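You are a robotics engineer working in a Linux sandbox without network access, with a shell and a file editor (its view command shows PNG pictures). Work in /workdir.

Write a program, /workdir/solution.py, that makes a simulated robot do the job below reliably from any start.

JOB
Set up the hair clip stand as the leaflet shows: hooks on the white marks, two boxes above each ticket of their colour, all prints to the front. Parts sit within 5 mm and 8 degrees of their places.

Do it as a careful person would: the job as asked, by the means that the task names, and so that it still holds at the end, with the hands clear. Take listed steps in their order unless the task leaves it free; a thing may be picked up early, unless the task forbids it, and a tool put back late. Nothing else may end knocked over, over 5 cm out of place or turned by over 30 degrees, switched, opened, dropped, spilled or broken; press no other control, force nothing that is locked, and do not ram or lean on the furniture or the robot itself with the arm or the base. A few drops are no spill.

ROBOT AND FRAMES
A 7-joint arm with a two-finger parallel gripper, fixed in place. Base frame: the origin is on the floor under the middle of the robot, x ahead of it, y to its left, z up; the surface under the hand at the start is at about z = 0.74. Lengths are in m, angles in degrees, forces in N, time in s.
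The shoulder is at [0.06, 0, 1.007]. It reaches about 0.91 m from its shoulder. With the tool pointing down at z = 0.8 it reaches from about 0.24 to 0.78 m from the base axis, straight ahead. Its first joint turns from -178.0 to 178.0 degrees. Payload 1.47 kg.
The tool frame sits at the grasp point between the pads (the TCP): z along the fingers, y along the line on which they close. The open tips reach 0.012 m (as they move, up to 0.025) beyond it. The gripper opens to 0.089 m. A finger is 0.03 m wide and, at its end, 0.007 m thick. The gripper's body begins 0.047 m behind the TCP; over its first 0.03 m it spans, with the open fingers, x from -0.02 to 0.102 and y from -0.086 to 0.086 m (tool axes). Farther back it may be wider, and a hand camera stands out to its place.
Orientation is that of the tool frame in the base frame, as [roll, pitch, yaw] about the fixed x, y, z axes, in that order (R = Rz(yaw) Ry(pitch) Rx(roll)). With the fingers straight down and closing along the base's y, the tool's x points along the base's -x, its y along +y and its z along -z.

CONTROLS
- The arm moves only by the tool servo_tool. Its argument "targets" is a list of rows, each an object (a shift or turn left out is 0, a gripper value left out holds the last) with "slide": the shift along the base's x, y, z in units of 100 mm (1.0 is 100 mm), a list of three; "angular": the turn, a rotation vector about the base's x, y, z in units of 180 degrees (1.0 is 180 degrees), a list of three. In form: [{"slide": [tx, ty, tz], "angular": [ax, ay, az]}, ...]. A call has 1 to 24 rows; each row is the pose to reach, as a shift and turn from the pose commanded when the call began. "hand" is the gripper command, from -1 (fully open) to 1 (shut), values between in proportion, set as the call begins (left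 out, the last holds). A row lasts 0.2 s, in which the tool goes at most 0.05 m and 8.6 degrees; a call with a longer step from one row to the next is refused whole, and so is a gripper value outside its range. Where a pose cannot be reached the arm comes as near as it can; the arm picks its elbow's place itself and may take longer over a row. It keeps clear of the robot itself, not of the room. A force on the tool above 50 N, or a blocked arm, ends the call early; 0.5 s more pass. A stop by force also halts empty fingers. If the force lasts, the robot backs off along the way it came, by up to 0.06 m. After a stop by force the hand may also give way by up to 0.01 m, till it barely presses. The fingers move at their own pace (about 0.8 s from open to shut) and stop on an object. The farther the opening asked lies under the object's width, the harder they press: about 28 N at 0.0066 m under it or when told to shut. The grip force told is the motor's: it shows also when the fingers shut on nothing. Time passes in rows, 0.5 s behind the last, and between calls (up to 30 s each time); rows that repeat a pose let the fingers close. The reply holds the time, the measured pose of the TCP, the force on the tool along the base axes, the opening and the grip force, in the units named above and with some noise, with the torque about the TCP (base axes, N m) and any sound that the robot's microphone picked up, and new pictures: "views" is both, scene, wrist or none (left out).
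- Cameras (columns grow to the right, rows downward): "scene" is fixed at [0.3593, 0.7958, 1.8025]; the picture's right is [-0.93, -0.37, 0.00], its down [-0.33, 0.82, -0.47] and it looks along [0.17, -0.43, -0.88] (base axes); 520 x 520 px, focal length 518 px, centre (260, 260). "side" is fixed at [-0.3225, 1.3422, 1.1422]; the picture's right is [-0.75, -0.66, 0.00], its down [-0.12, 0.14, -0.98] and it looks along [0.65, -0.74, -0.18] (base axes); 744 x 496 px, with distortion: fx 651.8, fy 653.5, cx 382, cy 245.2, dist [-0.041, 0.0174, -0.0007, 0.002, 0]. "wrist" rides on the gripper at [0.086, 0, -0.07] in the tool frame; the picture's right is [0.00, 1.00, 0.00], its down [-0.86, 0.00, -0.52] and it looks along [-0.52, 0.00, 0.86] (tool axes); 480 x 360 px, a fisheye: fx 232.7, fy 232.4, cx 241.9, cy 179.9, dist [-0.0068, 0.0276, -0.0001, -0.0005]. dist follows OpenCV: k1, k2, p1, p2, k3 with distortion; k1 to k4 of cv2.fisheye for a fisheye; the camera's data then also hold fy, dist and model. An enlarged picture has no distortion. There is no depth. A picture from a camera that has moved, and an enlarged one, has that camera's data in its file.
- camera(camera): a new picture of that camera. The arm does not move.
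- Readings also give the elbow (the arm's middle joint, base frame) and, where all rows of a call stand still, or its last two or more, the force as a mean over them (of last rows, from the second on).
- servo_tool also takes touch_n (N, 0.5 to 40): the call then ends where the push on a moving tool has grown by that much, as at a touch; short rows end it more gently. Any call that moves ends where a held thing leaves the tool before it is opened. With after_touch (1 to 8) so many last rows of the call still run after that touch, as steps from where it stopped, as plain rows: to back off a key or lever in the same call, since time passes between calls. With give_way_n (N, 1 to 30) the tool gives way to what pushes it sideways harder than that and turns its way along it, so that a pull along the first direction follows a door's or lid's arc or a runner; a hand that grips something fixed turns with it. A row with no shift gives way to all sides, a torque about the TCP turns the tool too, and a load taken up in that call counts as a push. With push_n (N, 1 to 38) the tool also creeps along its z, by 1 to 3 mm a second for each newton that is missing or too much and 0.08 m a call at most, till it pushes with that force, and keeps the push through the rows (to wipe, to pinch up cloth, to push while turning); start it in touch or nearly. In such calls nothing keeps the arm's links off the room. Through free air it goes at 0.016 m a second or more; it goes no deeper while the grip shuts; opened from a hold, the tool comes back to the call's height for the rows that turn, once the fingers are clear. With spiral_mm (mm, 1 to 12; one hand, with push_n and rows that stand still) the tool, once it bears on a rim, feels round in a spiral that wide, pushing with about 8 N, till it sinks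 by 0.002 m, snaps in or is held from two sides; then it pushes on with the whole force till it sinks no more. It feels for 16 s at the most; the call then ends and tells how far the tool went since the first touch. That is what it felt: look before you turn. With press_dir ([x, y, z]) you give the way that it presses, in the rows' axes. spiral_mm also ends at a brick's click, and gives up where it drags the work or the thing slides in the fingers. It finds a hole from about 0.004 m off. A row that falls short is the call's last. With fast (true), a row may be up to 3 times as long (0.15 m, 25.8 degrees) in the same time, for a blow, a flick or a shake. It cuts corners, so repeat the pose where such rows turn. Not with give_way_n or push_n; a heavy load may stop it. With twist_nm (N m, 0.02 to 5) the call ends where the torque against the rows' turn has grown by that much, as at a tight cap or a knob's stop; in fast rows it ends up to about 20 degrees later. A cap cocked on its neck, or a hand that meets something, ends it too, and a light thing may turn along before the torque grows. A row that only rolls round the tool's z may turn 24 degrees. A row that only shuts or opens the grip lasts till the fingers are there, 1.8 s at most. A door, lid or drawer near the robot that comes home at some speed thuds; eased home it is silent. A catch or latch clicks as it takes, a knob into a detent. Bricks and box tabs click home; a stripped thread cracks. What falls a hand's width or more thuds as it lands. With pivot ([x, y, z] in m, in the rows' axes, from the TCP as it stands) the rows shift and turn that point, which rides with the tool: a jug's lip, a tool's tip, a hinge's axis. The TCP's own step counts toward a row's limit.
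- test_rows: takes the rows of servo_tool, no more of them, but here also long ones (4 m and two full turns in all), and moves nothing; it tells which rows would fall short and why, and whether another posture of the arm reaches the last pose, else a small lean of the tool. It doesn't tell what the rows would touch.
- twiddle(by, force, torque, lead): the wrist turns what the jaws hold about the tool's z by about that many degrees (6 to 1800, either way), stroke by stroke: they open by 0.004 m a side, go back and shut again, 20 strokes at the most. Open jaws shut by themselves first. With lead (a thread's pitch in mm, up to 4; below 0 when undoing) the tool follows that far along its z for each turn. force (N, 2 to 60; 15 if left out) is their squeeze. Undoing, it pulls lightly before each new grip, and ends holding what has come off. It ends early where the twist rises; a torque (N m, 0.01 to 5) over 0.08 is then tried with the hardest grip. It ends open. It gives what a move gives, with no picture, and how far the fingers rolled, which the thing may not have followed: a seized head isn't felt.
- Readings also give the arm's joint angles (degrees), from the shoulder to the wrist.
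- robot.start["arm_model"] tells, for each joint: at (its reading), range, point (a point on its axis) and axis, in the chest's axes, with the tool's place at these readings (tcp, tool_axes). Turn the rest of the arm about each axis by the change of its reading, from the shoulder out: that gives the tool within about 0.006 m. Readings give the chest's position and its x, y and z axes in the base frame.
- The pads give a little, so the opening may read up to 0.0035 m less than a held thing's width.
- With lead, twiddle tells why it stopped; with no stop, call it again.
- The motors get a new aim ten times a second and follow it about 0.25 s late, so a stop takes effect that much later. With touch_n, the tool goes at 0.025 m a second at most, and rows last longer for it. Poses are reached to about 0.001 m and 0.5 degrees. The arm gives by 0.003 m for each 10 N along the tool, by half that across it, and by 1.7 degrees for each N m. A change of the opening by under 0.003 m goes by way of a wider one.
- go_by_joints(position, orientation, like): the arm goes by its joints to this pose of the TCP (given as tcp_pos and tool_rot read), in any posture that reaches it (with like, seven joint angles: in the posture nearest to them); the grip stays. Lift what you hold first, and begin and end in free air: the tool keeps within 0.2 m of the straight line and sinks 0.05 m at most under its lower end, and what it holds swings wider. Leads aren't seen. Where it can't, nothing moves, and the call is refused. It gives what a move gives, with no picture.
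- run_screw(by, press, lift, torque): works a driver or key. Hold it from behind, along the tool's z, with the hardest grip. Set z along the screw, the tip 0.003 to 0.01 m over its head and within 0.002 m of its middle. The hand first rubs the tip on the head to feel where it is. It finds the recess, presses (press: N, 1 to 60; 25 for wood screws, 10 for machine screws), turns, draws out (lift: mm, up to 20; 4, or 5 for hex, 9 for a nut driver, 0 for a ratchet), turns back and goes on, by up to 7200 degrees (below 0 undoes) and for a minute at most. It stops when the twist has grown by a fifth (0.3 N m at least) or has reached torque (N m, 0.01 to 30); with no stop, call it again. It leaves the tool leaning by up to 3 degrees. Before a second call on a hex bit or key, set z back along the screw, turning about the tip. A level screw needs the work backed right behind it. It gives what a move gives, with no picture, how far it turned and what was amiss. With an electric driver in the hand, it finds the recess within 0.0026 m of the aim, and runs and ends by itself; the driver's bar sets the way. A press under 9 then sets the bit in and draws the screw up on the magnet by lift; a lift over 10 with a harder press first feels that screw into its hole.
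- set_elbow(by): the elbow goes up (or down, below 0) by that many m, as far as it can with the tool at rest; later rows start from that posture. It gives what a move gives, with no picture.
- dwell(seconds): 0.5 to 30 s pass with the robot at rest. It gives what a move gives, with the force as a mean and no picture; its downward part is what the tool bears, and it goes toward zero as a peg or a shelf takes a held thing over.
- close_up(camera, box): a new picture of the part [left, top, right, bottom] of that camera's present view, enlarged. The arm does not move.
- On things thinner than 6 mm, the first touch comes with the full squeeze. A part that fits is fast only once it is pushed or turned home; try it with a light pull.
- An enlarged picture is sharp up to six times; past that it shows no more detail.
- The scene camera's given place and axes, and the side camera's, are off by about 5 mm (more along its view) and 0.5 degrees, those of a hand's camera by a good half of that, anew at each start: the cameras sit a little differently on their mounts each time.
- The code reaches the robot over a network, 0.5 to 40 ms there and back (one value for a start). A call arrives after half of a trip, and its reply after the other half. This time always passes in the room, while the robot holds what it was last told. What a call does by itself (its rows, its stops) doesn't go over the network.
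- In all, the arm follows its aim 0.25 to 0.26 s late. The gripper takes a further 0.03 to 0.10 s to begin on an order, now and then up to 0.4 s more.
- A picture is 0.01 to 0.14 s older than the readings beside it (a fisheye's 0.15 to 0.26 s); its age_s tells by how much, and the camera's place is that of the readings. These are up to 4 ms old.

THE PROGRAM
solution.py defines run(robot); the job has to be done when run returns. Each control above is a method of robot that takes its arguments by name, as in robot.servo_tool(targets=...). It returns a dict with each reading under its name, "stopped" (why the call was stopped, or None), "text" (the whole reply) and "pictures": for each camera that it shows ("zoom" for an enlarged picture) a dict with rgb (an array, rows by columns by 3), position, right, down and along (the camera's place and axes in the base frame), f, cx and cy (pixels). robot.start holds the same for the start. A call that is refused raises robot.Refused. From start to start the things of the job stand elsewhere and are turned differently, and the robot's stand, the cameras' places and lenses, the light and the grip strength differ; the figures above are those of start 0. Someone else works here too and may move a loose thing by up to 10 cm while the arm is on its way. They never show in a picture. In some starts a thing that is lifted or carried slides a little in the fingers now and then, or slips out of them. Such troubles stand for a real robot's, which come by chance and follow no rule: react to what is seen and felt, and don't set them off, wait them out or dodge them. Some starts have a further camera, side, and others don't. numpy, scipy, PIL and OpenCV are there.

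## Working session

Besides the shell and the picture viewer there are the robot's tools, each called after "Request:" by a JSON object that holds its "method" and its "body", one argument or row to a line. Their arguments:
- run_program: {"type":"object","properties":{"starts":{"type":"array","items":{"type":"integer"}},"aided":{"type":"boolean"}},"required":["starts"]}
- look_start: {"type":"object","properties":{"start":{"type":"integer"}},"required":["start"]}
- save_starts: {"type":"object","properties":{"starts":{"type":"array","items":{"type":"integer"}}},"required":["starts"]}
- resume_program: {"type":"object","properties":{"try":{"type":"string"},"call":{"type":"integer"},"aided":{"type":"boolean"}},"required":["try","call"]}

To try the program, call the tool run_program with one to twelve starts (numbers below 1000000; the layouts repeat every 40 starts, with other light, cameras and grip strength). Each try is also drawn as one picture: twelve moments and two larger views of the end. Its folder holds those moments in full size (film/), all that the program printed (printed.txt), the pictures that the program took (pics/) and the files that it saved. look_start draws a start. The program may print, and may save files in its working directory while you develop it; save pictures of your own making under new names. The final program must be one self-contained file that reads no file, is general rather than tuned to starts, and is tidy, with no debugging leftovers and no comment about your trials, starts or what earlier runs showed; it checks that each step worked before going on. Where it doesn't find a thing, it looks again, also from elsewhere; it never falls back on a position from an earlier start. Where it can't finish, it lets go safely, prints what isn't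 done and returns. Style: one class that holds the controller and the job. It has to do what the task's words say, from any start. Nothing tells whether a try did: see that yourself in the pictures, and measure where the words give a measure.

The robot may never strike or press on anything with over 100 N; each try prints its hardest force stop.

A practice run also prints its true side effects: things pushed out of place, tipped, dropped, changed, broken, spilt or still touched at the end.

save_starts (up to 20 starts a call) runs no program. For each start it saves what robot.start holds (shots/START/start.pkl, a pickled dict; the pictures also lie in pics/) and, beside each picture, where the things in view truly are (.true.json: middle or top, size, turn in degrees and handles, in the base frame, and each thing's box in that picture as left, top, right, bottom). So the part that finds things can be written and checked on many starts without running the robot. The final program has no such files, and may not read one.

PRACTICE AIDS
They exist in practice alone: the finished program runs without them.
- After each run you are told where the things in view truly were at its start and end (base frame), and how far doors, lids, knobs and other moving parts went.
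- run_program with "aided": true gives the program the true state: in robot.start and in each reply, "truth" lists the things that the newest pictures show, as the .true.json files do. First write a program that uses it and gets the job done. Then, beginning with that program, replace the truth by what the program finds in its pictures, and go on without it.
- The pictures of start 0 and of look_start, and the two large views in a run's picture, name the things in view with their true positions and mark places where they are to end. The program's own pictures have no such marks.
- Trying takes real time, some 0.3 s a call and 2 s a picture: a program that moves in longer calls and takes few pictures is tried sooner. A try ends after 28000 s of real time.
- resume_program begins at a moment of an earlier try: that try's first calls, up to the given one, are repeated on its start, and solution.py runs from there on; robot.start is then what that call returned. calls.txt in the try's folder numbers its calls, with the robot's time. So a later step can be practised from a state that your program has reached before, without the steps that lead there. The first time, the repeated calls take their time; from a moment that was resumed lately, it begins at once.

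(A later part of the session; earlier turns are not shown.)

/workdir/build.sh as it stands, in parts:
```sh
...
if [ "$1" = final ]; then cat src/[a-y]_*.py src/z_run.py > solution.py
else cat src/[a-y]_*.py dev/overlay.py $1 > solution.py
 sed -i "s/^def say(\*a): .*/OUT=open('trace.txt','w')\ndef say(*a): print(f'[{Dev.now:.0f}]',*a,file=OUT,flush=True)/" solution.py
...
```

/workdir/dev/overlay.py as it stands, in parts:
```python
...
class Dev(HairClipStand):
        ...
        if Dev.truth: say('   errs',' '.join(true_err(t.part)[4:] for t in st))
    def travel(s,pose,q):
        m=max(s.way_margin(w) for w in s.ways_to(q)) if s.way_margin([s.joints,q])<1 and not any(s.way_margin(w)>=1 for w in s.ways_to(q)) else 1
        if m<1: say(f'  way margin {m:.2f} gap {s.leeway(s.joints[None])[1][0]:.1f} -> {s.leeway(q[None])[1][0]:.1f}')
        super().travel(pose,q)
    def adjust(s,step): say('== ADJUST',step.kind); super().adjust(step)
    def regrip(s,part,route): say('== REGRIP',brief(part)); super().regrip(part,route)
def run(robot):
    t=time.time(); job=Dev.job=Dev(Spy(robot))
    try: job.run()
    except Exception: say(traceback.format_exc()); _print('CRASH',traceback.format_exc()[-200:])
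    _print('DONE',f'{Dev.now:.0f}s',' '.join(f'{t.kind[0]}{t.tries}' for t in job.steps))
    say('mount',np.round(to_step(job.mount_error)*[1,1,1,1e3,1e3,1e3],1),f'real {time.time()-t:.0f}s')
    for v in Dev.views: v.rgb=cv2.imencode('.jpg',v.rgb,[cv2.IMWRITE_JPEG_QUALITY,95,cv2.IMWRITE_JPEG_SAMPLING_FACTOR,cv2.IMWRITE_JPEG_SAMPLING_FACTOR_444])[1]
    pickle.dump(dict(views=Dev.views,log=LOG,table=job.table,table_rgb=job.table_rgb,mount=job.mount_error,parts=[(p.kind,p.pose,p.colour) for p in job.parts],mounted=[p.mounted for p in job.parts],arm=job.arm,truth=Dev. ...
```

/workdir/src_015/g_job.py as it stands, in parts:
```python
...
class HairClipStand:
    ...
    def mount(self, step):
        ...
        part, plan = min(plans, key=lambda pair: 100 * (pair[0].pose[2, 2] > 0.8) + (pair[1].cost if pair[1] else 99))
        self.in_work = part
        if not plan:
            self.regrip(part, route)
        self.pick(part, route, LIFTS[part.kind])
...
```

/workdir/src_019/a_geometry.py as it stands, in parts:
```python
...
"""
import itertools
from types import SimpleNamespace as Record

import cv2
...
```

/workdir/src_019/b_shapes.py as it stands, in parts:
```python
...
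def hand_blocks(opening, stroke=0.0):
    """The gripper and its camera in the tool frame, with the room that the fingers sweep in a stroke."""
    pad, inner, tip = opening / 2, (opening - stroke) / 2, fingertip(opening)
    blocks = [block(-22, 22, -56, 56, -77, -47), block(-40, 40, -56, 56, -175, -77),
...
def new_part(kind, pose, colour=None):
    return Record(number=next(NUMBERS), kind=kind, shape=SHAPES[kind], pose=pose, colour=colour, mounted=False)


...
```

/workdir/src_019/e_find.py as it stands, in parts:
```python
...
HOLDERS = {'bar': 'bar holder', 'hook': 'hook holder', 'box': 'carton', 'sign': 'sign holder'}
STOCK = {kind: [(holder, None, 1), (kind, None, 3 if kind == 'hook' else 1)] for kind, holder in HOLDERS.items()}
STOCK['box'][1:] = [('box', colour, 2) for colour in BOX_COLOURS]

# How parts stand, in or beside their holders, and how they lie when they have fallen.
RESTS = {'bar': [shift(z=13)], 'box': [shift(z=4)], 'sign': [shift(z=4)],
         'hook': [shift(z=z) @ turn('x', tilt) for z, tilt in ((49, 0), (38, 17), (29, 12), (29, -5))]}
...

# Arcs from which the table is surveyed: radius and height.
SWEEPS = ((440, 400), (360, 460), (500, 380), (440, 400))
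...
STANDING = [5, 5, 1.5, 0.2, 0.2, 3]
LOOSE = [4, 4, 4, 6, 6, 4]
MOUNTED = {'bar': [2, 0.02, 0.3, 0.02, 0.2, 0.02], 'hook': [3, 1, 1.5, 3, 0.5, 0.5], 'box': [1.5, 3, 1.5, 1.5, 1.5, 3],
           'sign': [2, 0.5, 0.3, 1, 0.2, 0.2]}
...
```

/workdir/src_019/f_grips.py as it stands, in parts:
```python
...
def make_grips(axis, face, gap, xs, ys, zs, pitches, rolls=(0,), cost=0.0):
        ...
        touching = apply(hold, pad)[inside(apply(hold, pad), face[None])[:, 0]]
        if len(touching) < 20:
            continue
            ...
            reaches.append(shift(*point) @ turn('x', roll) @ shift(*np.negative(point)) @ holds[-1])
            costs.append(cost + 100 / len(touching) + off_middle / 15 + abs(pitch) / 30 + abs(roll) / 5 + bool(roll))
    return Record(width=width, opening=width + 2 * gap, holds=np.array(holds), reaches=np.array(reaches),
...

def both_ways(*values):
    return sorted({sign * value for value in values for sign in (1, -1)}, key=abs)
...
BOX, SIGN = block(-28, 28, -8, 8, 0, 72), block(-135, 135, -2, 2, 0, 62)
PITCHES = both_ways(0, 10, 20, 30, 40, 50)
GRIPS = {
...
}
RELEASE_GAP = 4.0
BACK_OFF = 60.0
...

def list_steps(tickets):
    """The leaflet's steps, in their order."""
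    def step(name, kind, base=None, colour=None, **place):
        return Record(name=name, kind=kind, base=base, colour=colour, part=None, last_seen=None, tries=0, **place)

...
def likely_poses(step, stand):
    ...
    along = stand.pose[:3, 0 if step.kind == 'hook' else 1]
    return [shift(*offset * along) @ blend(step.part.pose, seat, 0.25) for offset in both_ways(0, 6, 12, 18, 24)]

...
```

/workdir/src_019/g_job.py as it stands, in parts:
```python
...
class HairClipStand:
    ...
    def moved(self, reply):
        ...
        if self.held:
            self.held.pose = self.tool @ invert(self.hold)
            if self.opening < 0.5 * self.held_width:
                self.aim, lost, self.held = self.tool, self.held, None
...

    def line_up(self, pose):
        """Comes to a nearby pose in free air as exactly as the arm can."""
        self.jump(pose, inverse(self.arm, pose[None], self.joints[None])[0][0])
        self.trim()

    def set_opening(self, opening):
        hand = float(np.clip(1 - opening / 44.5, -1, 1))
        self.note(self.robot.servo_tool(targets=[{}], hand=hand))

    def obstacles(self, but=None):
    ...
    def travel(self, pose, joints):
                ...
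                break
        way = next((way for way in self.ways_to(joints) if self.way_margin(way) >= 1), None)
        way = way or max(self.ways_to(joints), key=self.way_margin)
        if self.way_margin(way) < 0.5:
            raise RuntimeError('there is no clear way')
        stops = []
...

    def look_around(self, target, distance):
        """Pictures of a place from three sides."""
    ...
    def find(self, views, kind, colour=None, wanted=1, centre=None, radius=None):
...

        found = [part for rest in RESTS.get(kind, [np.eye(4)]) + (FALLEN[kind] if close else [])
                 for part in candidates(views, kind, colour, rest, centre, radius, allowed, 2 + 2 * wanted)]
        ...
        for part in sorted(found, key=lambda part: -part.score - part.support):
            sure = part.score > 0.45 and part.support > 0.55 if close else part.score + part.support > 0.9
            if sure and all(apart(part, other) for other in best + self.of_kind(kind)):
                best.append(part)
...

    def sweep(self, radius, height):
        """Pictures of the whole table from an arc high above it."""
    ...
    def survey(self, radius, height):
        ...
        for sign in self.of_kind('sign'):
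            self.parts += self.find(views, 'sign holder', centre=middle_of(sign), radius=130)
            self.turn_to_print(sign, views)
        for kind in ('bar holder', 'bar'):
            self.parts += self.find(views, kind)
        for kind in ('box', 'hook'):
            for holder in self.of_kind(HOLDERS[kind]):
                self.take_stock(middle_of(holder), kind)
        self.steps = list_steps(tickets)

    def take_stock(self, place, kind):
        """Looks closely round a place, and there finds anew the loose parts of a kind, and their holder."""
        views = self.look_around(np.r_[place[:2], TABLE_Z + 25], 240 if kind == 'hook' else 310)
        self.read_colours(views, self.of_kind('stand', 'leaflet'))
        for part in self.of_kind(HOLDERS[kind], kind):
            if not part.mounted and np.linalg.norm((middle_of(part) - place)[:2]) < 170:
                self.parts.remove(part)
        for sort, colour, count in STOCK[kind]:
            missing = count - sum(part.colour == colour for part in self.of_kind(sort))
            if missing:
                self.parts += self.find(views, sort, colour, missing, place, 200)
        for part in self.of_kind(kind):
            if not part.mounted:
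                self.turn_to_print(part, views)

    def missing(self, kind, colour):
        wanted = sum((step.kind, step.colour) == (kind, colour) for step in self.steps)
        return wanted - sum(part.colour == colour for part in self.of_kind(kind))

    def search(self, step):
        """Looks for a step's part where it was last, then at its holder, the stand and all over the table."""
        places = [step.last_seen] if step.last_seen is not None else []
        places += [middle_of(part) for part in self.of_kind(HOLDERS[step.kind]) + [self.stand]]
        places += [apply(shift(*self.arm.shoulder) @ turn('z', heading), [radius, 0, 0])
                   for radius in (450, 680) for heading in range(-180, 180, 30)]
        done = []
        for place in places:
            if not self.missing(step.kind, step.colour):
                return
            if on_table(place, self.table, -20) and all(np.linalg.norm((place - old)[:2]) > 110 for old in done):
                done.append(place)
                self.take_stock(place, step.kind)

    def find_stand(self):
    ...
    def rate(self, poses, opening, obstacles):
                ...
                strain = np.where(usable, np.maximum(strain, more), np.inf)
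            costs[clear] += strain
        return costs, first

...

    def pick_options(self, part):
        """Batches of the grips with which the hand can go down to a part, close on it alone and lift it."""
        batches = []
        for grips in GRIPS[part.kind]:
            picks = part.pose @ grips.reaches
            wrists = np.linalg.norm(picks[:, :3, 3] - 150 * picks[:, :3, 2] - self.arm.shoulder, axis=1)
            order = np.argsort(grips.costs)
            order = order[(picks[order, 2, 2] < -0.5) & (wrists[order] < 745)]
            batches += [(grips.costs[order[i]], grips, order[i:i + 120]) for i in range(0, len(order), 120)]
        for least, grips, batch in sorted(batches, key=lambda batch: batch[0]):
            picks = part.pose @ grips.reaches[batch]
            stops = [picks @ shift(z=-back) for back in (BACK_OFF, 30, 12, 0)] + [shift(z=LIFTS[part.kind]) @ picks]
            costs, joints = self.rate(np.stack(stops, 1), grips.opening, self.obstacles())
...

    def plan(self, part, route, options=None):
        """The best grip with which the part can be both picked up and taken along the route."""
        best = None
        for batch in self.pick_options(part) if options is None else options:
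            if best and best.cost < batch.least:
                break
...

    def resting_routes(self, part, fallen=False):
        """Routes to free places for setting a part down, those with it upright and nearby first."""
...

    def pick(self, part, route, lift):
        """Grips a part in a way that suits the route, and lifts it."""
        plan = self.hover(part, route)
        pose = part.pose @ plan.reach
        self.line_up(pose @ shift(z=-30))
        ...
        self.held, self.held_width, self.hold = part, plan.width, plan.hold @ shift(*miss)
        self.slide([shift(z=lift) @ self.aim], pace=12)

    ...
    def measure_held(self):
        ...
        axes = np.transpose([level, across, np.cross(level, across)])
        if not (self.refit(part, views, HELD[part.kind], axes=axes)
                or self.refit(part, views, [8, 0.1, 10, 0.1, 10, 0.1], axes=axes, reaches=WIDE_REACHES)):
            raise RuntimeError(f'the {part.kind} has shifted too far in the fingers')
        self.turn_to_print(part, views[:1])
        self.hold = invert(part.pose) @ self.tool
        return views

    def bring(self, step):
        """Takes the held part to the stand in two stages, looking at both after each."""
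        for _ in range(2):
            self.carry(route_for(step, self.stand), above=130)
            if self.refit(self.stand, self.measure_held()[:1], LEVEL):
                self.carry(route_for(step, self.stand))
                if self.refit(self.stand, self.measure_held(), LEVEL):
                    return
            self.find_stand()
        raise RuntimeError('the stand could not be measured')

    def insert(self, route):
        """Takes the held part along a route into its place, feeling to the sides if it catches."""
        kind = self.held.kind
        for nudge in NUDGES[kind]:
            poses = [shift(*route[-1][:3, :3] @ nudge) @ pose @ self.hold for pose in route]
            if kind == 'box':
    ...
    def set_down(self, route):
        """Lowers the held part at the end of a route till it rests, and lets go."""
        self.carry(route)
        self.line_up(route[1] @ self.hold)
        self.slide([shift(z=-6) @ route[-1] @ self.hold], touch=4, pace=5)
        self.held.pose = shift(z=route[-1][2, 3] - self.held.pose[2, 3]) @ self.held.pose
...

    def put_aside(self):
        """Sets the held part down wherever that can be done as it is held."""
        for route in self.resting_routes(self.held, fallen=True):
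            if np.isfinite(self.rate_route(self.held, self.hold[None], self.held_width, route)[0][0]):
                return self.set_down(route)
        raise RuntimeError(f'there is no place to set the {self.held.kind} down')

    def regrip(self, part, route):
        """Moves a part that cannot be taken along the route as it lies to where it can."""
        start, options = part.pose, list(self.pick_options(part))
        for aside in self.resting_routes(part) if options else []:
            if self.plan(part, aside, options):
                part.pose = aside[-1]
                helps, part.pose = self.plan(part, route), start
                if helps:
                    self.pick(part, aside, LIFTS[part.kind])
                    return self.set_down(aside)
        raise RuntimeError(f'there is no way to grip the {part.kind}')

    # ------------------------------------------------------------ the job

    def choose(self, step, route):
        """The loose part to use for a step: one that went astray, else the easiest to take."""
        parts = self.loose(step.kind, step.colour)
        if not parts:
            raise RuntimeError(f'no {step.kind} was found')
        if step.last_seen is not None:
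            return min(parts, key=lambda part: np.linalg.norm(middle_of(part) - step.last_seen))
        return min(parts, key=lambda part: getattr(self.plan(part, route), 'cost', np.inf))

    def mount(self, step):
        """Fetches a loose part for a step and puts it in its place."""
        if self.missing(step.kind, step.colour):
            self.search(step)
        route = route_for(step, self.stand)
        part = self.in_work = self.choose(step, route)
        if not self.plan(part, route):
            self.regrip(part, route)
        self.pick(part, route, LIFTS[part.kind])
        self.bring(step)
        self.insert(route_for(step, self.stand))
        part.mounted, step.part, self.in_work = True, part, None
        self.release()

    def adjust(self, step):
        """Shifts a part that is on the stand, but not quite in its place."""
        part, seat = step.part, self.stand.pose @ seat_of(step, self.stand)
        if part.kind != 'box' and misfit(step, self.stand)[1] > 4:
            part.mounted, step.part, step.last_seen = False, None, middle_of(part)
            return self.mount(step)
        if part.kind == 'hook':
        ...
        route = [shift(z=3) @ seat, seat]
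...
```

```bash
cd /workdir; cat > /tmp/ed.py <<'E'
import re
def sub(f,a,b,n=1):
    s=open(f).read(); assert s.count(a)>=1,(f,a[:60]); assert n!=1 or s.count(a)==1,('many',f,a[:60]); open(f,'w').write(s.replace(a,b))
def swap(f,name,new):
    """replace a method/function by name"""
    s=open(f).read(); m=re.search(r'^( *)def '+name+r'\(.*?(?=^\1def |^\1# ---|^# ---|^[A-Z_]+ = |\Z)',s,re.S|re.M); assert m,name
    tail=re.search(r'\n*\Z',m.group(0)).group(0)
    open(f,'w').write(s[:m.start()]+(new.strip('\n')+tail if new.strip() else '')+s[m.end():])
E
cp /tmp/ed.py dev/ed.py
cat > /tmp/a.py <<'E'
exec(open('/workdir/dev/ed.py').read())
B,F,G,E='src/b_shapes.py','src/f_grips.py','src/g_job.py','src/e_find.py'
sub(B,"pad, inner, tip = opening / 2, (opening - stroke) / 2, fingertip(opening)","pad, inner, tip = opening / 2, (opening - stroke) / 2, fingertip(opening - stroke)")
sub(B,"    return Record(number=next(NUMBERS), kind=kind, shape=SHAPES[kind], pose=pose, colour=colour, mounted=False)",
"    return Record(number=next(NUMBERS), kind=kind, shape=SHAPES[kind], pose=pose, colour=colour,\n                  mounted=False, astray=False, came_from=pose)")
sub(F,"if len(touching) < 20:","if len(touching) < 12:")
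sub(F,"costs.append(cost + 100 / len(touching) + off_middle / 15 + abs(pitch) / 30 + abs(roll) / 5 + bool(roll))",
"costs.append(cost + 100 / len(touching) + off_middle / 15 + abs(roll) / 5 + bool(roll))")
s=open(F).read(); a=s.index("PITCHES = both_ways"); b=s.index("RELEASE_GAP")
s=s[:a]+'''PITCHES, ANY_PITCH, ROLLS = both_ways(0, 10, 20, 30, 40, 50), range(0, 360, 10), range(-42, 43, 7)
GRIPS = {
    'bar': [make_grips('y', BAR, 7, both_ways(0, 20, 40), [0], (-3, 0, 3, 6, 9), PITCHES[:9], ROLLS),
            make_grips('z', BAR, 6, both_ways(0, 20, 40), both_ways(3, 4, 5, 6.5, 8, 10, 12), [0],
                       [side + pitch for side in (0, 180) for pitch in PITCHES], cost=2)],
    'hook': [make_grips('y', CLIP, 5.5, both_ways(0, 4, 8), [0], (-9, -6, -3), PITCHES),
             make_grips('y', CLIP, 5, both_ways(0, 3, 6), [0], (-8, -5, -2), both_ways(60, 70), cost=2)],
    'box': [make_grips('x', BOX, 6, [0], both_ways(0, 3, 6), (58, 64, 69), PITCHES),
            make_grips('x', BOX, 6, [0], both_ways(5, 7, 9, 11), (42, 54), both_ways(40, 50, 60, 70), cost=2)],
    'sign': [make_grips('y', SIGN, 8, both_ways(0, 20, 40), [0], (34, 44, 50), PITCHES)],
}
# Further grips, good enough for turning a part over or for fetching it nearer.
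SPARE_GRIPS = {
    'bar': [make_grips('y', BAR, 7, both_ways(80, 115), [0], (-3, 0, 3, 6, 9), PITCHES, ROLLS)],
    'hook': [make_grips('y', CLIP, 5, both_ways(0, 5, 10), [0], (-4, -13, -22), ANY_PITCH, cost=2),
             make_grips('x', CLIP, 5, [0], both_ways(0, 4, 8), (-4, -13, -22), ANY_PITCH, cost=3)],
    'box': [make_grips('x', BOX, 6, [0], both_ways(0, 3, 5, 7, 9), (20, 36, 54), ANY_PITCH, cost=2),
            make_grips('y', BOX, 6, both_ways(0, 12, 22), [0], (12, 36, 60), ANY_PITCH, cost=2)],
    'sign': [],
}
'''+s[b:]
open(F,'w').write(s)
sub(F,"part=None, last_seen=None, tries=0","part=None, trail=[], tries=0")
sub(F,"def list_steps(tickets):",'''def lift_for(part):
    """How far a part is first lifted straight up: out of its holder, or just off what it has fallen on."""
    return LIFTS[part.kind] if part.pose[2, 2] > 0.95 else 30


def list_steps(tickets):''')
sub(F,"    return [shift(*offset * along) @ blend(step.part.pose, seat, 0.25) for offset in both_ways(0, 6, 12, 18, 24)]",
"    offsets = both_ways(0, 6, 12, 18, 24) + [-30, -36, -42, -48] * (step.kind == 'box')\n    return [shift(*offset * along) @ blend(step.part.pose, seat, 0.25) for offset in offsets]")
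s=open(E).read(); a=s.index("# How parts stand"); b=s.index("# Arcs from")
s=s[:a]+'''# How parts stand in or beside their holders, and how they can be set down, the best way first.
RESTS = {'bar': [shift(z=13)], 'box': [shift(z=4)], 'sign': [shift(z=4)],
         'hook': [shift(z=z) @ turn('x', tilt) for z, tilt in ((49, 0), (38, 17), (29, 12), (29, -5))]}
SET_DOWN = {'bar': [shift(z=11)] + [shift(z=4) @ turn('x', side) for side in (90, -90)],
            'box': [np.eye(4)] + [shift(z=8) @ turn('x', side) for side in (-90, 90)],
            'hook': [shift(z=29) @ turn('x', 12)] + [shift(z=14) @ turn('x', 8) @ turn('y', side) for side in (90, -90)],
            'sign': [shift(z=2) @ turn('x', side) for side in (-90, 90)]}
SYMMETRIES = {'bar': [np.eye(4)] + [turn(axis, 180) for axis in 'xyz']}

# The share of its edges that close pictures show of a part that is really there.
SURE = {'bar': 0.7, 'hook': 0.68, 'box': 0.6, 'sign': 0.78}

'''+s[b:]
s=s.replace("LOOSE = [4, 4, 4, 6, 6, 4]","LOOSE = [4, 4, 4, 6, 6, 4]\nTUMBLED = [5, 5, 5, 8, 8, 8]")
open(E,'w').write(s)

sub(G,"            self.held.pose = self.tool @ invert(self.hold)\n","            self.held.came_from, self.held.pose = self.held.pose, self.tool @ invert(self.hold)\n")
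swap(G,'line_up','''
    def line_up(self, pose):
        """Comes to a nearby pose in free air as exactly as the arm can."""
        (joints,), (strain,) = inverse(self.arm, pose[None], self.joints[None])
        if np.isinf(strain) or difference(self.tool, pose)[1] > 20:
            raise RuntimeError('the hand cannot be lined up')
        self.jump(pose, joints)
        self.trim()
''')
swap(G,'ways_to','''
    def clearest(self, ways):
        """The first of the ways that has room enough, else the one that has the most, with its margin."""
        best = None, -np.inf
        for way in ways:
            best = max(best, (way, self.way_margin(way)), key=lambda choice: choice[1])
            if best[1] >= 1:
                break
        return best

    def lead_out(self, joints):
        """A posture near this one, back along the tool or to a side, from which the way up is free."""
        pose = forward(self.arm, joints[None])[0][0]
        offsets = [-distance * pose[:3, 2] for distance in (60, 120, 180)]
        offsets += [apply(turn('z', heading), [distance, 0, 10]) for distance in (60, 130) for heading in range(0, 360, 45)]
        poses = np.array([shift(*offset) @ pose for offset in offsets])
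        found, strain = inverse(self.arm, poses, np.tile(joints, (len(poses), 1)))
        stops = [joints, *found[np.isfinite(strain)]]
        return self.clearest([joints, stop, self.raised(stop, TABLE_Z + 380)] for stop in stops)[0][1]

    def ways_between(self, start, end):
        """Ways from one posture to another, from the straight one to ever higher ones."""
        yield [start, end]
        for height in TABLE_Z + np.array([160, 220, 280, 340, 400, 460]):
            up, over = self.raised(start, height), self.raised(end, height)
            yield from ([start, up, end], [start, over, end], [start, up, over, end])

    def ways_to(self, joints):
        """Ways to a posture: plain ones, then ones that first get out from under things, and in under them last."""
        yield from self.ways_between(self.joints, joints)
        for way in self.ways_between(self.lead_out(self.joints), self.lead_out(joints)):
            yield [self.joints, *way, joints]
''')
sub(G,'''        way = next((way for way in self.ways_to(joints) if self.way_margin(way) >= 1), None)
        way = way or max(self.ways_to(joints), key=self.way_margin)
        if self.way_margin(way) < 0.5:
''','''        way, margin = self.clearest(self.ways_to(joints))
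        if margin < 0.3:
''')
swap(G,'look_around','''
    def look_around(self, target, distance, tilt=22, swings=(70, 180, -70)):
        """Pictures of a place from several sides."""
        return [self.look_at(target, self.heading_of(target) + swing, tilt, distance) for swing in swings]
''')
swap(G,'refit','''
    def refit(self, part, views, slack, least=0.55, **options):
        """Fits a part to the views, and tells whether it is about where it was taken to be."""
        before = part.pose
        fit_edges([part], views, slack, self.others(part), **options)
        if part.support < least:
            part.pose = before
        elif part is self.stand:
            pose, part.pose = part.pose, before
            self.shift_stand(pose)
        return part.support >= least
''')
sub(G,"RESTS.get(kind, [np.eye(4)]) + (FALLEN[kind] if close else [])","RESTS.get(kind, [np.eye(4)])")
sub(G,"            sure = part.score > 0.45 and part.support > 0.55 if close else part.score + part.support > 0.9\n",
"            sure = part.score + part.support > (1.3 if close else 0.9) and (not close or part.support > SURE[kind])\n")
sub(G,"    def sweep(self, radius, height):",'''    def find_fallen(self, views, kind, colour, centre):
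        """The likeliest place, if there is any, of a part that rests any way up on the things known."""
        obstacles = self.obstacles()
        found = tumbled(views, kind, colour, centre, self.table, obstacles)
        for part in found:
            part.astray = True
            fit_edges([part], views, TUMBLED, self.parts)
        found = [part for part in found if -7 < clearance([part.pose], part.shape.body, obstacles)[0] < 5
                 and part.support > 0.45 and all(apart(part, other) for other in self.of_kind(kind))]
        return sorted(found, key=lambda part: -part.support - 0.15 * part.score)[:1]

    def sweep(self, radius, height):''')
sub(G,'''            self.parts += self.find(views, 'sign holder', centre=middle_of(sign), radius=130)
            self.turn_to_print(sign, views)
''','''            self.parts += self.find(views, 'sign holder', centre=middle_of(sign), radius=130)
''')
sub(G,'''        for kind in ('box', 'hook'):
            for holder in self.of_kind(HOLDERS[kind]):
                self.take_stock(middle_of(holder), kind)
''','''        for kind in ('box', 'sign', 'hook'):
            for part in self.of_kind(HOLDERS[kind]) or self.of_kind(kind):
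                self.take_stock(middle_of(part), kind)
''')
swap(G,'take_stock','''
    def take_stock(self, place, kind):
        """Looks closely round a place, and there finds anew the loose parts of a kind, and their holder.

        If any are missing, it looks again from lower down, also for parts that have fallen over.
        """
        target, distance = np.r_[place[:2], TABLE_Z + 25], 240 if kind == 'hook' else 310
        views = self.look_around(target, distance)
        known = self.parts
        self.parts = [part for part in known if part.mounted or part.kind not in (kind, HOLDERS[kind])
                      or np.linalg.norm((middle_of(part) - place)[:2]) > 170]
        for again in (False, True):
            self.read_colours(views, self.of_kind('stand', 'leaflet'))
            if not self.of_kind(HOLDERS[kind]):
                self.parts += (self.find(views, HOLDERS[kind], centre=place, radius=200)
                               or [part for part in known if part.kind == HOLDERS[kind]])
            for colour in self.missing(kind):
                self.parts += self.find(views, kind, colour, self.missing(kind)[colour], place, 200)
            fallen = [part for colour in self.missing(kind) for part in self.find_fallen(views, kind, colour, place)]
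            if again or not self.missing(kind):
                self.parts += [part for part in fallen if part.support > SURE[kind]]
                break
            views += self.look_around(middle_of(fallen[0]) if fallen else target, distance, 42, (-90, 0, 90, 180))
        for part in self.of_kind(kind):
            if not part.mounted:
                self.turn_to_print(part, views)
''')
swap(G,'missing','''
    def missing(self, kind):
        """How many parts of a kind have yet to be found, by colour."""
        return STOCK[kind] - Counter(part.colour for part in self.of_kind(kind))
''')
sub('src/a_geometry.py',"import itertools\n","import itertools\nfrom collections import Counter\n")
s=open(E).read(); a=s.index("STOCK = {"); b=s.index("\n# How parts stand")
s=s[:a]+"STOCK = {'bar': Counter([None]), 'hook': Counter([None] * 3), 'box': Counter(BOX_COLOURS * 2), 'sign': Counter([None])}\n"+s[b:]
open(E,'w').write(s)
swap(G,'search','''
    def search(self, step):
        """Looks for a step's part where it may have got lost, then at its holder, the stand and all over the table."""
        places = step.trail + [middle_of(part) for part in self.of_kind(HOLDERS[step.kind]) + [self.stand]]
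        places += [apply(shift(*self.arm.shoulder) @ turn('z', heading), [radius, 0, 0])
                   for radius, stride in ((450, 30), (700, 20)) for heading in range(-180, 180, stride)]
        done = []
        for place in places:
            if not self.missing(step.kind)[step.colour]:
                return
            if on_table(place, self.table, -60) and all(np.linalg.norm((place - old)[:2]) > 130 for old in done):
                done.append(place)
                self.take_stock(place, step.kind)
''')
sub(G,"            costs[clear] += strain\n","            costs[clear] += strain + 2.5 * np.arccos(np.clip(-poses[clear, 0, 2, 2], -1, 1)) ** 1.5\n")
sub(G,'''    def pick_options(self, part):''','''    def pick_options(self, part, spare=False):''')
sub(G,'''        for grips in GRIPS[part.kind]:
            picks = part.pose @ grips.reaches
''','''        for grips in GRIPS[part.kind] + SPARE_GRIPS[part.kind] * spare:
            picks = part.pose @ grips.reaches
''')
sub(G,'''            order = np.argsort(grips.costs)
            order = order[(picks[order, 2, 2] < -0.5) & (wrists[order] < 745)]
            batches += [(grips.costs[order[i]], grips, order[i:i + 120]) for i in range(0, len(order), 120)]
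''','''            least = grips.costs + lean_costs(picks)
            order = np.argsort(least)
            order = order[(picks[order, 2, 2] < -0.45) & (wrists[order] < 745)]
            batches += [(least[order[i]], grips, order[i:i + 120]) for i in range(0, len(order), 120)]
''')
sub(G,"strain + 2.5 * np.arccos(np.clip(-poses[clear, 0, 2, 2], -1, 1)) ** 1.5","strain + lean_costs(poses[clear, 0])")
sub(F,"def both_ways(*values):",'''def lean_costs(poses):
    """What it costs to hold the tool other than straight down."""
    return 1.5 * np.arccos(np.clip(-poses[:, 2, 2], -1, 1)) ** 1.2


def both_ways(*values):''')
sub(G,"[shift(z=LIFTS[part.kind]) @ picks]","[shift(z=lift_for(part)) @ picks]")
sub(G,'''    def plan(self, part, route, options=None):
        """The best grip with which the part can be both picked up and taken along the route."""
        best = None
        for batch in self.pick_options(part) if options is None else options:
''','''    def plan(self, part, route, options=None):
        """The best grip with which the part can be both picked up and taken along the route."""
        best = None
        for batch in options or self.pick_options(part):
''')
swap(G,'resting_routes','''
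    def resting_routes(self, part):
        """Routes to free places for setting a part down, those with it upright and nearby first."""
        if part.kind == 'sign':
            places = [holder.pose @ turn('z', yaw) @ RESTS['sign'][0]
                      for holder in self.of_kind('sign holder') for yaw in (0, 180)]
            yield from ([shift(z=z) @ place for z in (45, 25, 0)] for place in places)
        reach = np.linalg.norm((self.bare - self.arm.shoulder)[:, :2], axis=1)
        spots = self.bare[(self.free_radius > 55) & (self.bare[:, :2] % 70 == 0).all(1) & (reach > 330) & (reach < 660)]
        spots = spots[np.argsort(np.linalg.norm(spots - middle_of(part), axis=1))]
        around = bodies_of(self.others(part))
        for rest in SET_DOWN[part.kind]:
            rest = shift(*-apply(rest, part.shape.middle)[:2]) @ rest
            places = np.array([shift(*spot) @ turn('z', yaw) @ rest for spot in spots for yaw in range(0, 360, 45)])
            places = places[clearance(places, part.shape.body, around) > 35]
            outlines = (places[:, :3, :3] @ part.shape.points[::8].T + places[:, :3, 3:]).transpose(0, 2, 1)
            for place in places[on_table(outlines, self.table, 25).all(1)][:48]:
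                corners = apply(place, part.shape.points[::8])[:, None, :2]
                if (self.free_radius[np.linalg.norm(corners - self.bare[:, :2], axis=2).argmin(1)] > 20).all():
                    yield [shift(z=z) @ place for z in (60, 25, 0)]
''')
sub(G,'''            places = places[clearance(places, part.shape.body, around) > 35]
            outlines = (places[:, :3, :3] @ part.shape.points[::8].T + places[:, :3, 3:]).transpose(0, 2, 1)
            for place in places[on_table(outlines, self.table, 25).all(1)][:48]:
''','''            for place in places[clearance(places, part.shape.body, around) > 35][:56]:
''')
swap(G,'hover','''
    def hover(self, part, route, spare):
        """Brings the open hand over a part, as a fresh look shows it, and returns the plan for its grasp."""
        for _ in range(4):
            plan, before = self.plan(part, route, self.pick_options(part, spare)), part.pose
            if not plan:
                raise RuntimeError(f'there is no way to grip the {part.kind}')
            self.set_opening(plan.opening)
            self.travel(part.pose @ plan.reach @ shift(z=-BACK_OFF), plan.joints)
            views = self.look_closely(part)
            seen = self.refit(part, views, LEVEL) or self.refit(part, views, LEVEL, reaches=WIDE_REACHES)
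            if part.kind == 'sign':
                # From above the sign shows only its edge, which tells too little of where its ends are.
                seen &= difference(before, part.pose)[0] < 7
                part.pose = part.pose @ shift(x=(invert(part.pose) @ before)[0, 3])
            if not seen:
                raise RuntimeError(f'the {part.kind} is not where it was')
            if difference(before, part.pose)[0] < 5:
                return plan
        raise RuntimeError(f'the {part.kind} could not be measured')
''')
sub(G,'''    def pick(self, part, route, lift):
        """Grips a part in a way that suits the route, and lifts it."""
        plan = self.hover(part, route)
''','''    def pick(self, part, route, spare=False):
        """Grips a part in a way that suits the route, and lifts it; one on the stand only a little."""
        plan = self.hover(part, route, spare)
''')
sub(G,"        self.slide([shift(z=lift) @ self.aim], pace=12)","        self.slide([shift(z=3 if part.mounted else lift_for(part)) @ self.aim], pace=12)")
sub(G,'''        if not (self.refit(part, views, HELD[part.kind], axes=axes)
                or self.refit(part, views, [8, 0.1, 10, 0.1, 10, 0.1], axes=axes, reaches=WIDE_REACHES)):
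            raise RuntimeError(f'the {part.kind} has shifted too far in the fingers')
        self.turn_to_print(part, views[:1])
        self.hold''','''        if not (self.refit(part, views, HELD[part.kind], axes=axes)
                or self.refit(part, views, [8, 0.1, 10, 0.1, 10, 0.1], 0.45, axes=axes, reaches=WIDE_REACHES)):
            raise RuntimeError(f'the {part.kind} has shifted too far in the fingers')
        self.hold''')
swap(G,'bring','''
    def bring(self, step):
        """Takes the held part to the stand in two stages, looking at both after each."""
        for _ in range(3):
            self.carry(route_for(step, self.stand), above=130)
            views = self.measure_held()[:1]
            if self.turn_to_print(self.held, views):
                self.hold = invert(self.held.pose) @ self.tool
                continue
            if self.refit(self.stand, views, LEVEL):
                self.carry(route_for(step, self.stand))
                if self.refit(self.stand, self.measure_held(), LEVEL):
                    return
            self.find_stand()
        raise RuntimeError('the stand could not be measured')
''')
sub(G,'''        self.carry(route)
        self.line_up(route[1] @ self.hold)
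''','''        self.carry(route)
        self.line_up(route[1] @ self.hold)
''')
swap(G,'put_aside','''
    def put_aside(self):
        """Sets the held part down wherever that can be done as it is held."""
        for route in self.resting_routes(self.held):
            if np.isfinite(self.rate_route(self.held, self.hold[None], self.held_width, route)[0][0]):
                return self.set_down(route)
        raise RuntimeError(f'there is no place to set the {self.held.kind} down')

    def let_go(self):
        """Lowers the held part where it is till it rests on something, and opens the hand."""
        self.slide([shift(z=TABLE_Z - self.aim[2, 3]) @ self.aim], touch=3, pace=8)
        self.release()
''')
swap(G,'regrip','''
    def regrip(self, part, route):
        """Moves a part that cannot be taken along the route as it lies to where it can, or a step toward that."""
        start, options, chosen = part.pose, list(self.pick_options(part, spare=True)), None
        for aside in self.resting_routes(part) if options else []:
            if self.plan(part, aside, options):
                part.pose = aside[-1]
                helps, part.pose = self.plan(part, route), start
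                chosen = aside if helps or not chosen else chosen
                if helps:
                    break
        if not chosen:
            raise RuntimeError(f'there is no way to grip the {part.kind}')
        self.pick(part, chosen, spare=True)
        self.set_down(chosen)
''')
swap(G,'choose','''
    def choose(self, step, route):
        """The loose part to use for a step: one that went astray, else the easiest to take."""
        parts, choices = self.loose(step.kind, step.colour), []
        for part in [part for part in parts if part.astray] or parts:
            for part.pose in [part.pose @ symmetry for symmetry in SYMMETRIES.get(part.kind, [np.eye(4)])]:
                choices.append((getattr(self.plan(part, route), 'cost', np.inf), -part.pose[2, 2], part, part.pose))
        if not choices:
            raise RuntimeError(f'no {step.kind} was found')
        *_, part, part.pose = min(choices, key=lambda choice: choice[:2])
        return part
''')
swap(G,'mount','''
    def mount(self, step):
        """Fetches a loose part for a step and puts it in its place."""
        self.search(step)
        route = route_for(step, self.stand)
        part = self.in_work = self.choose(step, route)
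        for _ in range(3):
            if self.plan(part, route):
                break
            self.regrip(part, route)
        self.pick(part, route)
        self.bring(step)
        # From here on, even a part that slips may drop into its place; the inspection will tell.
        part.mounted, step.part = True, part
        self.insert(route_for(step, self.stand))
        self.release()
''')
sub(G,"            part.mounted, step.part, step.last_seen = False, None, middle_of(part)\n","            part.mounted, part.astray, step.part = False, True, None\n")
sub(G,"        self.pick(part, route, 3)\n","        self.in_work = part\n        self.pick(part, route)\n")
sub(G,"                step.part, step.last_seen = None, middle_of(step.part)","                step.part, step.trail = None, [middle_of(step.part)]")
swap(G,'recover','''
    def free_hand(self):
        """Gets the hand empty and away from the part in work."""
        if self.held:
            self.held.mounted, self.step.part = False, None
            self.put_aside()
        elif self.in_work:
            self.set_opening(max(self.opening, 30))
            self.slide([self.aim @ shift(z=-BACK_OFF)], touch=6)

    def recover(self):
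        """Frees the hand after a mishap, and notes where to look for a loose part that was in work."""
        for action in (self.free_hand, self.free_hand, self.let_go):
            try:
                action()
            except RuntimeError as trouble:
                print(trouble)
            if not self.held:
                break
        part = self.in_work
        if part and not part.mounted and not self.held:
            ends = middle_of(part), apply(part.came_from, part.shape.middle)
            self.step.trail = list(np.linspace(*ends, 2 + int(np.linalg.norm(np.subtract(*ends)) / 250)))
            self.parts.remove(part)
''')
sub(G,'''            print(trouble)
            self.recover()
''','''            print(trouble)
            self.recover()
        self.in_work = None
''')
sub(G,"return step if step.tries < 4 else None","return step if step.tries < 6 else None")
sub(G,"if step.tries < 4 and (askew or slid)","if step.tries < 6 and (askew or slid)")
O='dev/overlay.py'
s=open(O).read(); a=s.index("    def travel(s,pose,q):"); b=s.index("    def adjust(s,step)")
s=s[:a]+'''    def travel(s,pose,q):
        s.margins=[]; 
        try: super().travel(pose,q)
        finally:
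            if s.margins and (s.margins[-1][1]<1 or len(s.margins)>1): say(f'  way margin {s.margins[-1][1]:.2f} stops {len(s.margins[-1][0])} leads {len(s.margins)-1}')
    def clearest(s,ways):
        r=super().clearest(ways); s.margins.append(r); return r
    def find_fallen(s,views,kind,colour,centre):
        Dev.quiet=True
        try: out=super().find_fallen(views,kind,colour,centre)
        finally: Dev.quiet=False
        say('fallen',*([brief(out[0]),f'c={out[0].score:.2f}',true_err(out[0])] if out else ['no',kind]),'v',views[0].n,len(views))
        LOG.append(('fallen',[v.n for v in views],[(p.kind,p.pose,p.colour) for p in out],[(p.kind,p.pose,p.colour,p.mounted) for p in s.parts],[v.camera for v in views],(kind,colour,centre),list(Dev.truth)))
        return out
'''+s[b:]
open(O,'w').write(s)
E
python3 /tmp/a.py && ./build.sh && grep -n "last_seen\|FALLEN\|STOCK" src/*.py
```

```text
load 1.2
src/e_find.py:191:STOCK = {'bar': Counter([None]), 'hook': Counter([None] * 3), 'box': Counter(BOX_COLOURS * 2), 'sign': Counter([None])}
src/g_job.py:371:        return STOCK[kind] - Counter(part.colour for part in self.of_kind(kind))
```

```bash
cd /workdir; cat > dev/t_plan.py <<'E'
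exec(open('/workdir/dev/env.py').read())
class Off(HairClipStand):
    def __init__(s,d,upto=0):
        L=pickle.load(open(f'/workdir/runs/{d}/log.pkl','rb')); s.arm=L['arm']; s.table=L['table']; s.held=None; s.opening=60; s.n=0
        es=[e for e in L['log'] if e[0]=='find' and e[1][0]<18]; e=es[-1]
        s.parts=[new_part(*p[:3]) for p in e[3]]+[new_part(*p) for p in e[2]]
        s.stand,=s.of_kind('stand'); s.steps=list_steps(dict(zip(MARKS,BOX_COLOURS)))
        t=np.arange(-1200,1201,10.); g=np.dstack(np.meshgrid(t,t,[TABLE_Z],indexing='ij'))
        m=on_table(g,s.table,10); m[m]=distance_to(g[m]+[0,0,3],bodies_of(s.parts)).min(-1)>15
        s.bare=g[m]; s.free_radius=10*cv2.distanceTransform(m.astype(np.uint8),cv2.DIST_L2,5)[m]
        for st in s.steps[:upto]:
            p=s.loose(st.kind,st.colour)[0]; p.pose=s.stand.pose@seat_of(st,s.stand); p.mounted=True; st.part=p
        s.joints=s.arm.at.copy(); s.joints=s.raised(s.joints,1200)
    def go(s,q):
        w,m=s.clearest(s.ways_to(q)); s.joints=q; s.worst=min(s.worst,m)
        if m<0.3: raise RuntimeError('no clear way')
    def pick(s,part,route,spare=False):
        p=s.plan(part,route,s.pick_options(part,spare))
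        if not p: raise RuntimeError('no grip')
        s.opening=p.opening; s.go(p.joints); s.costs.append(round(p.cost,1))
        pose=shift(z=lift_for(part))@part.pose@p.reach; s.joints=inverse(s.arm,pose[None],s.joints[None])[0][0]
        s.held,s.hold,s.held_width,s.opening=part,p.hold,p.width,p.width
    def travel(s,pose,q): s.go(q)
    def set_down(s,route):
        s.carry(route); s.held.pose=route[-1]; pose=route[-1]@s.hold@shift(z=-BACK_OFF); s.joints=inverse(s.arm,pose[None],s.joints[None])[0][0]; s.held=None; s.n+=1
    def sim(s,step):
        s.costs=[]; s.worst=9; t=time.time(); route=route_for(step,s.stand)
        try:
            part=s.choose(step,route)
            for _ in range(3):
                if s.plan(part,route): break
                s.regrip(part,route)
            s.pick(part,route); s.carry(route,130); s.carry(route); r='ok'
        except RuntimeError as e: r='FAIL '+str(e)
        return f'{r} {[float(c) for c in s.costs]} m{s.worst:.2f} {time.time()-t:.0f}s'
RUNS=['019_start0','019_start1','019_start2','019_start4','019_start5','019_start13','018_start18','018_start25','017_start12','017_start24']
LIE={'bar flat':(0,shift(z=4)@turn('x',90)),'hook up':(2,SET_DOWN['hook'][0]),'hook side':(2,SET_DOWN['hook'][1]),'hook down':(2,shift(z=1)@turn('x',7)@turn('y',180)),
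 'box front up':(6,shift(z=8)@turn('x',-90)),'box back up':(6,shift(z=8)@turn('x',90)),'box edge':(6,shift(z=28)@turn('y',90)),'sign face up':(10,shift(z=2)@turn('x',-90)),'sign face down':(10,shift(z=2)@turn('x',90))}
def drop(J,k,rest,rng,on_base):
    st=J.steps[k]; p=J.loose(st.kind,st.colour)[0]; p.astray=True; rest=shift(*-apply(rest,p.shape.middle)[:2])@rest
    for _ in range(3000):
        if on_base: pose=J.stand.pose@shift(rng.uniform(-110,110),rng.uniform(-50,55),10)@turn('z',rng.uniform(0,360) if st.kind in('hook','box') else rng.normal()*8)@rest
        else: pose=shift(*J.stand.pose[:2,3]+rng.uniform(-280,280,2),TABLE_Z)@turn('z',rng.uniform(0,360))@rest
        if clearance([shift(z=2)@pose],p.shape.body,bodies_of(J.others(p)))[0]>1.5 and on_table(apply(pose,p.shape.points),J.table,10).all() and np.linalg.norm((pose[:3,3]-J.arm.shoulder)[:2])<720: break
    p.pose=pose; return st
E
cat > /tmp/a.py <<'E'
exec(open('/workdir/dev/t_plan.py').read())
for d in RUNS:
    print(d,' | '.join(Off(d,k).sim(Off(d,k).steps[k]) if k in(0,10) else (lambda J:J.sim(J.steps[k]))(Off(d,k)) for k in (0,1,3,4,9,10)),flush=True)
E
time python3 /tmp/a.py
```

```text
019_start0 ok [3.0] m1.14 2s | ok [2.3] m1.14 3s | ok [2.3] m1.14 1s | ok [1.6] m1.05 1s | ok [3.1] m1.07 2s | ok [0.4] m1.14 1s
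019_start1 ok [3.6] m1.14 2s | ok [2.2] m1.14 2s | ok [3.3] m1.12 2s | ok [1.3] m1.11 2s | ok [2.6] m1.06 3s | ok [0.4] m1.14 1s
019_start2 ok [0.8] m1.14 1s | ok [3.3] m1.14 3s | ok [3.3] m1.12 2s | ok [2.1] m1.02 2s | ok [3.8] m1.04 5s | ok [0.4] m1.14 1s
019_start4 ok [11.3] m1.14 1s | ok [3.3] m1.14 2s | ok [5.7] m1.14 1s | ok [1.3] m1.06 1s | ok [3.1] m1.08 2s | ok [0.4] m1.14 1s
019_start5 ok [9.3] m1.14 1s | ok [3.0] m1.14 3s | ok [3.3] m1.14 2s | ok [1.4] m1.03 1s | ok [3.1] m1.05 2s | ok [0.4] m1.14 1s
019_start13 ok [3.2] m1.14 2s | ok [3.5] m1.14 4s | ok [3.5] m1.14 2s | ok [1.3] m1.07 1s | ok [3.1] m1.06 2s | ok [0.4] m1.14 1s
018_start18 ok [23.4, 1.1] m1.14 1s | ok [3.3] m1.14 4s | ok [3.3] m1.14 2s | ok [1.4] m0.83 3s | ok [3.3] m1.14 5s | ok [0.4] m1.14 1s
018_start25 ok [1.3] m1.14 1s | ok [3.3] m1.14 2s | ok [3.3] m1.14 1s | ok [1.4] m1.02 2s | ok [1.4, 3.1] m1.07 6s | ok [1.6] m1.14 1s
017_start12 ok [1.3] m1.14 1s | ok [3.3] m1.14 3s | ok [3.3] m1.14 1s | ok [1.6] m1.09 1s | ok [2.7] m1.00 2s | ok [0.4] m1.14 1s
017_start24 ok [2.6] m1.14 1s | ok [3.3] m1.14 2s | ok [4.8] m1.14 2s | ok [1.6] m1.08 1s | ok [2.7] m1.02 2s | ok [0.4] m1.14 1s
real	1m56.217s
user	1m58.613s
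sys	0m3.902s
```

```bash
cd /workdir; cat > /tmp/b.py <<'E'
exec(open('/workdir/dev/t_plan.py').read())
for name in sys.argv[1:]:
    k,rest=LIE[name]; rng=np.random.default_rng(1); print('==',name)
    for i,d in enumerate(RUNS[:8]):
        J=Off(d,k); st=drop(J,k,rest,rng,i%2); print('  ',d[4:],'base' if i%2 else 'table',J.sim(st),flush=True)
E
(timeout 550 python3 /tmp/b.py 'bar flat' 'hook up' 'hook side' 'hook down' > /tmp/o1 2>&1 &  timeout 550 python3 /tmp/b.py 'box front up' 'box back up' 'box edge' > /tmp/o2 2>&1; wait); cat /tmp/o1 /tmp/o2
```

```text
== bar flat
   start0 table ok [10.3] m1.02 6s
   start1 base FAIL no clear way [16.8] m-0.35 7s
   start2 table ok [23.0] m1.06 9s
   start4 base ok [12.6] m0.67 6s
   start5 table ok [9.7] m1.14 5s
   start13 base FAIL there is no way to grip the bar [] m9.00 4s
   start18 table ok [14.9] m1.14 6s
   start25 base FAIL there is no way to grip the bar [] m9.00 3s
== hook up
   start0 table ok [2.0] m1.14 1s
   start1 base FAIL no clear way [] m0.08 2s
   start2 table ok [2.2] m1.05 1s
   start4 base ok [7.7, 2.2] m1.04 2s
   start5 table ok [3.6] m1.14 2s
   start13 base FAIL there is no way to grip the hook [] m9.00 1s
   start18 table ok [8.0] m1.14 1s
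   start25 base FAIL there is no way to grip the hook [] m9.00 1s
== hook side
   start0 table FAIL there is no way to grip the hook [] m9.00 0s
   start1 base FAIL there is no way to grip the hook [] m9.00 0s
   start2 table ok [8.1, 2.0] m1.11 1s
   start4 base FAIL there is no way to grip the hook [] m9.00 0s
   start5 table FAIL no clear way [] m-1.67 12s
   start13 base ok [9.1, 6.9, 2.0] m1.06 8s
   start18 table FAIL no grip [6.3, 6.1, 6.1] m1.14 12s
   start25 base FAIL there is no way to grip the hook [] m9.00 0s
== hook down
   start0 table FAIL there is no way to grip the hook [] m9.00 4s
   start1 base FAIL there is no way to grip the hook [] m9.00 1s
   start2 table FAIL there is no way to grip the hook [] m9.00 3s
   start4 base FAIL there is no way to grip the hook [] m9.00 1s
   start5 table FAIL there is no way to grip the hook [] m9.00 4s
   start13 base FAIL there is no way to grip the hook [] m9.00 0s
   start18 table FAIL there is no way to grip the hook [] m9.00 1s
   start25 base FAIL there is no way to grip the hook [] m9.00 0s
== box front up
   start0 table ok [14.6] m1.08 2s
   start1 base FAIL there is no way to grip the box [] m9.00 1s
   start2 table ok [4.1, 10.0, 2.8] m0.93 13s
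   start4 base FAIL there is no way to grip the box [] m9.00 0s
   start5 table ok [7.4] m0.88 1s
   start13 base FAIL there is no way to grip the box [] m9.00 1s
   start18 table ok [11.3, 2.8] m1.03 4s
   start25 base FAIL there is no way to grip the box [] m9.00 1s
== box back up
   start0 table ok [14.1, 2.8] m1.07 4s
   start1 base FAIL there is no way to grip the box [] m9.00 1s
   start2 table ok [4.1, 7.6, 2.8] m0.93 11s
   start4 base FAIL there is no way to grip the box [] m9.00 0s
   start5 table ok [14.7, 2.8] m1.05 5s
   start13 base FAIL there is no way to grip the box [] m9.00 1s
   start18 table ok [10.1, 3.0] m1.01 6s
   start25 base FAIL there is no way to grip the box [] m9.00 1s
== box edge
   start0 table FAIL there is no way to grip the box [] m9.00 4s
   start1 base FAIL there is no way to grip the box [] m9.00 1s
   start2 table ok [8.5, 3.1] m1.02 3s
   start4 base FAIL there is no way to grip the box [] m9.00 0s
   start5 table ok [7.4, 2.8] m1.05 2s
   start13 base ok [12.9, 3.1] m0.62 3s
   start18 table FAIL no clear way [] m-1.15 2s
   start25 base FAIL there is no way to grip the box [] m9.00 0s
```

```bash
cd /workdir; cat > /tmp/a.py <<'E'
exec(open('/workdir/dev/t_plan.py').read())
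print(Off(RUNS[0]).arm.limits)
k,rest=LIE['bar flat']; rng=np.random.default_rng(1)
for i,d in enumerate(RUNS):
    J=Off(d,k); st=drop(J,k,rest,rng,i%2); p=J.loose('bar',None)[0]; route=route_for(st,J.stand)
    g=GRIPS['bar'][1]; sel=np.nonzero(np.abs(g.holds[:,:3,3]-g.holds[:,:3,2]*(g.holds[:,:3,3]*g.holds[:,:3,2]).sum(1,keepdims=True)).max(1)<8)[0]
    c,q=J.rate_route(p,g.holds,g.width,route)
    pit=np.round(np.degrees(np.arctan2(g.holds[:,0,2],g.holds[:,1,2]))).astype(int)
    rel=apply(invert(J.stand.pose),J.arm.shoulder)
    opts=list(J.pick_options(p))
    pp=sorted({int(x) for b in opts if b.grips is g for x in pit[b.chosen]})
    print(d[4:],'robot at',np.round(rel[:2]),'bar',np.round(apply(invert(J.stand.pose),middle_of(p))),'route',{int(a):round(float(c[pit==a].min()),1) for a in np.unique(pit) if np.isfinite(c[pit==a].min())},'pick',pp)
E
python3 /tmp/a.py
```

```text
[[-175.  175.]
 [-116.  118.]
 [-175.  175.]
 [  -3.  181.]
 [-175.  175.]
 [ -95.  178.]
 [-175.  175.]]
start0 robot at [546. 194.] bar [ 53. 200.   3.] route {-180: 3.3, -170: 3.5, -160: 3.8, -150: 4.2, -140: 4.7, -130: 5.2, -50: 3.6, -40: 3.3, -30: 3.1, -20: 2.9, -10: 2.8, 150: 3.3, 160: 2.9, 170: 3.1} pick [-180, -170, -160, 160, 170]
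start1 robot at [  66. -544.] bar [-65. -22.  14.] route {-50: 5.9, -40: 4.7, -30: 5.0, -20: 5.5, -10: 8.2, 0: 7.3, 10: 5.4, 20: 4.9, 30: 4.4, 40: 4.0, 50: 3.6} pick [-180, -170, -160, 170]
start2 robot at [  2. 555.] bar [-172. -129.    4.] route {-170: 8.5, -160: 5.7, -150: 4.6, -140: 4.3, -130: 4.1, 130: 4.0, 140: 4.3, 150: 4.5, 160: 5.1, 170: 6.2} pick [-180, -170, -160, 160, 170]
start4 robot at [ 321. -393.] bar [61. 14. 14.] route {-140: 2.9, -130: 3.0, -50: 6.4, -40: 8.3, -30: 7.3, -20: 5.3, -10: 4.8, 0: 4.3, 10: 3.9, 20: 3.6, 30: 3.3, 40: 3.1, 50: 2.9} pick [-180, 160, 170]
start5 robot at [509. 120.] bar [-99. 214.   4.] route {-50: 3.7, -40: 3.4, -30: 3.1, -20: 2.9, -10: 2.7, 0: 2.6, 10: 2.6, 150: 2.6, 160: 2.7, 170: 2.9} pick [-180, -170, -160, 160, 170]
start13 robot at [529. -33.] bar [-50. -49.  14.] route {-180: 2.7, -170: 2.9, -160: 3.2, -50: 4.5, -40: 4.1, -30: 3.7, -20: 3.4, -10: 3.1, 0: 2.9, 10: 2.7, 20: 2.6, 30: 5.7, 170: 2.6} pick []
start18 robot at [353. 495.] bar [ 215. -184.    4.] route {-180: 4.6, -170: 5.0, -160: 5.4, -150: 7.4, -130: 7.6, -50: 2.9} pick [-180, -170, -160, 170]
start25 robot at [-365.  467.] bar [ 73. -43.  14.] route {-180: 4.3, -170: 3.9, -160: 3.6, -150: 3.4, -140: 3.2, -130: 3.0, 130: 11.0, 150: 6.7, 160: 5.2, 170: 4.7} pick []
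start12 robot at [ 448. -201.] bar [185. -76.   4.] route {-180: 6.6, -170: 2.6, -160: 2.6, -150: 2.9, -140: 3.2, -130: 3.5, -50: 6.1, -40: 5.0, -30: 4.5, -20: 4.1, -10: 3.7, 0: 3.4, 10: 3.1, 20: 2.9, 30: 2.7, 40: 2.6, 50: 2.6} pick [-180, -170, -160, 160, 170]
start24 robot at [434. 187.] bar [ 42. -31.  14.] route {-180: 3.1, -170: 3.4, -160: 3.7, -150: 4.1, -140: 4.6, -130: 5.7, -50: 3.2, -40: 3.0, -30: 2.8, -20: 2.6, -10: 2.6, 0: 2.6, 10: 2.6} pick [-180, 160, 170]
```

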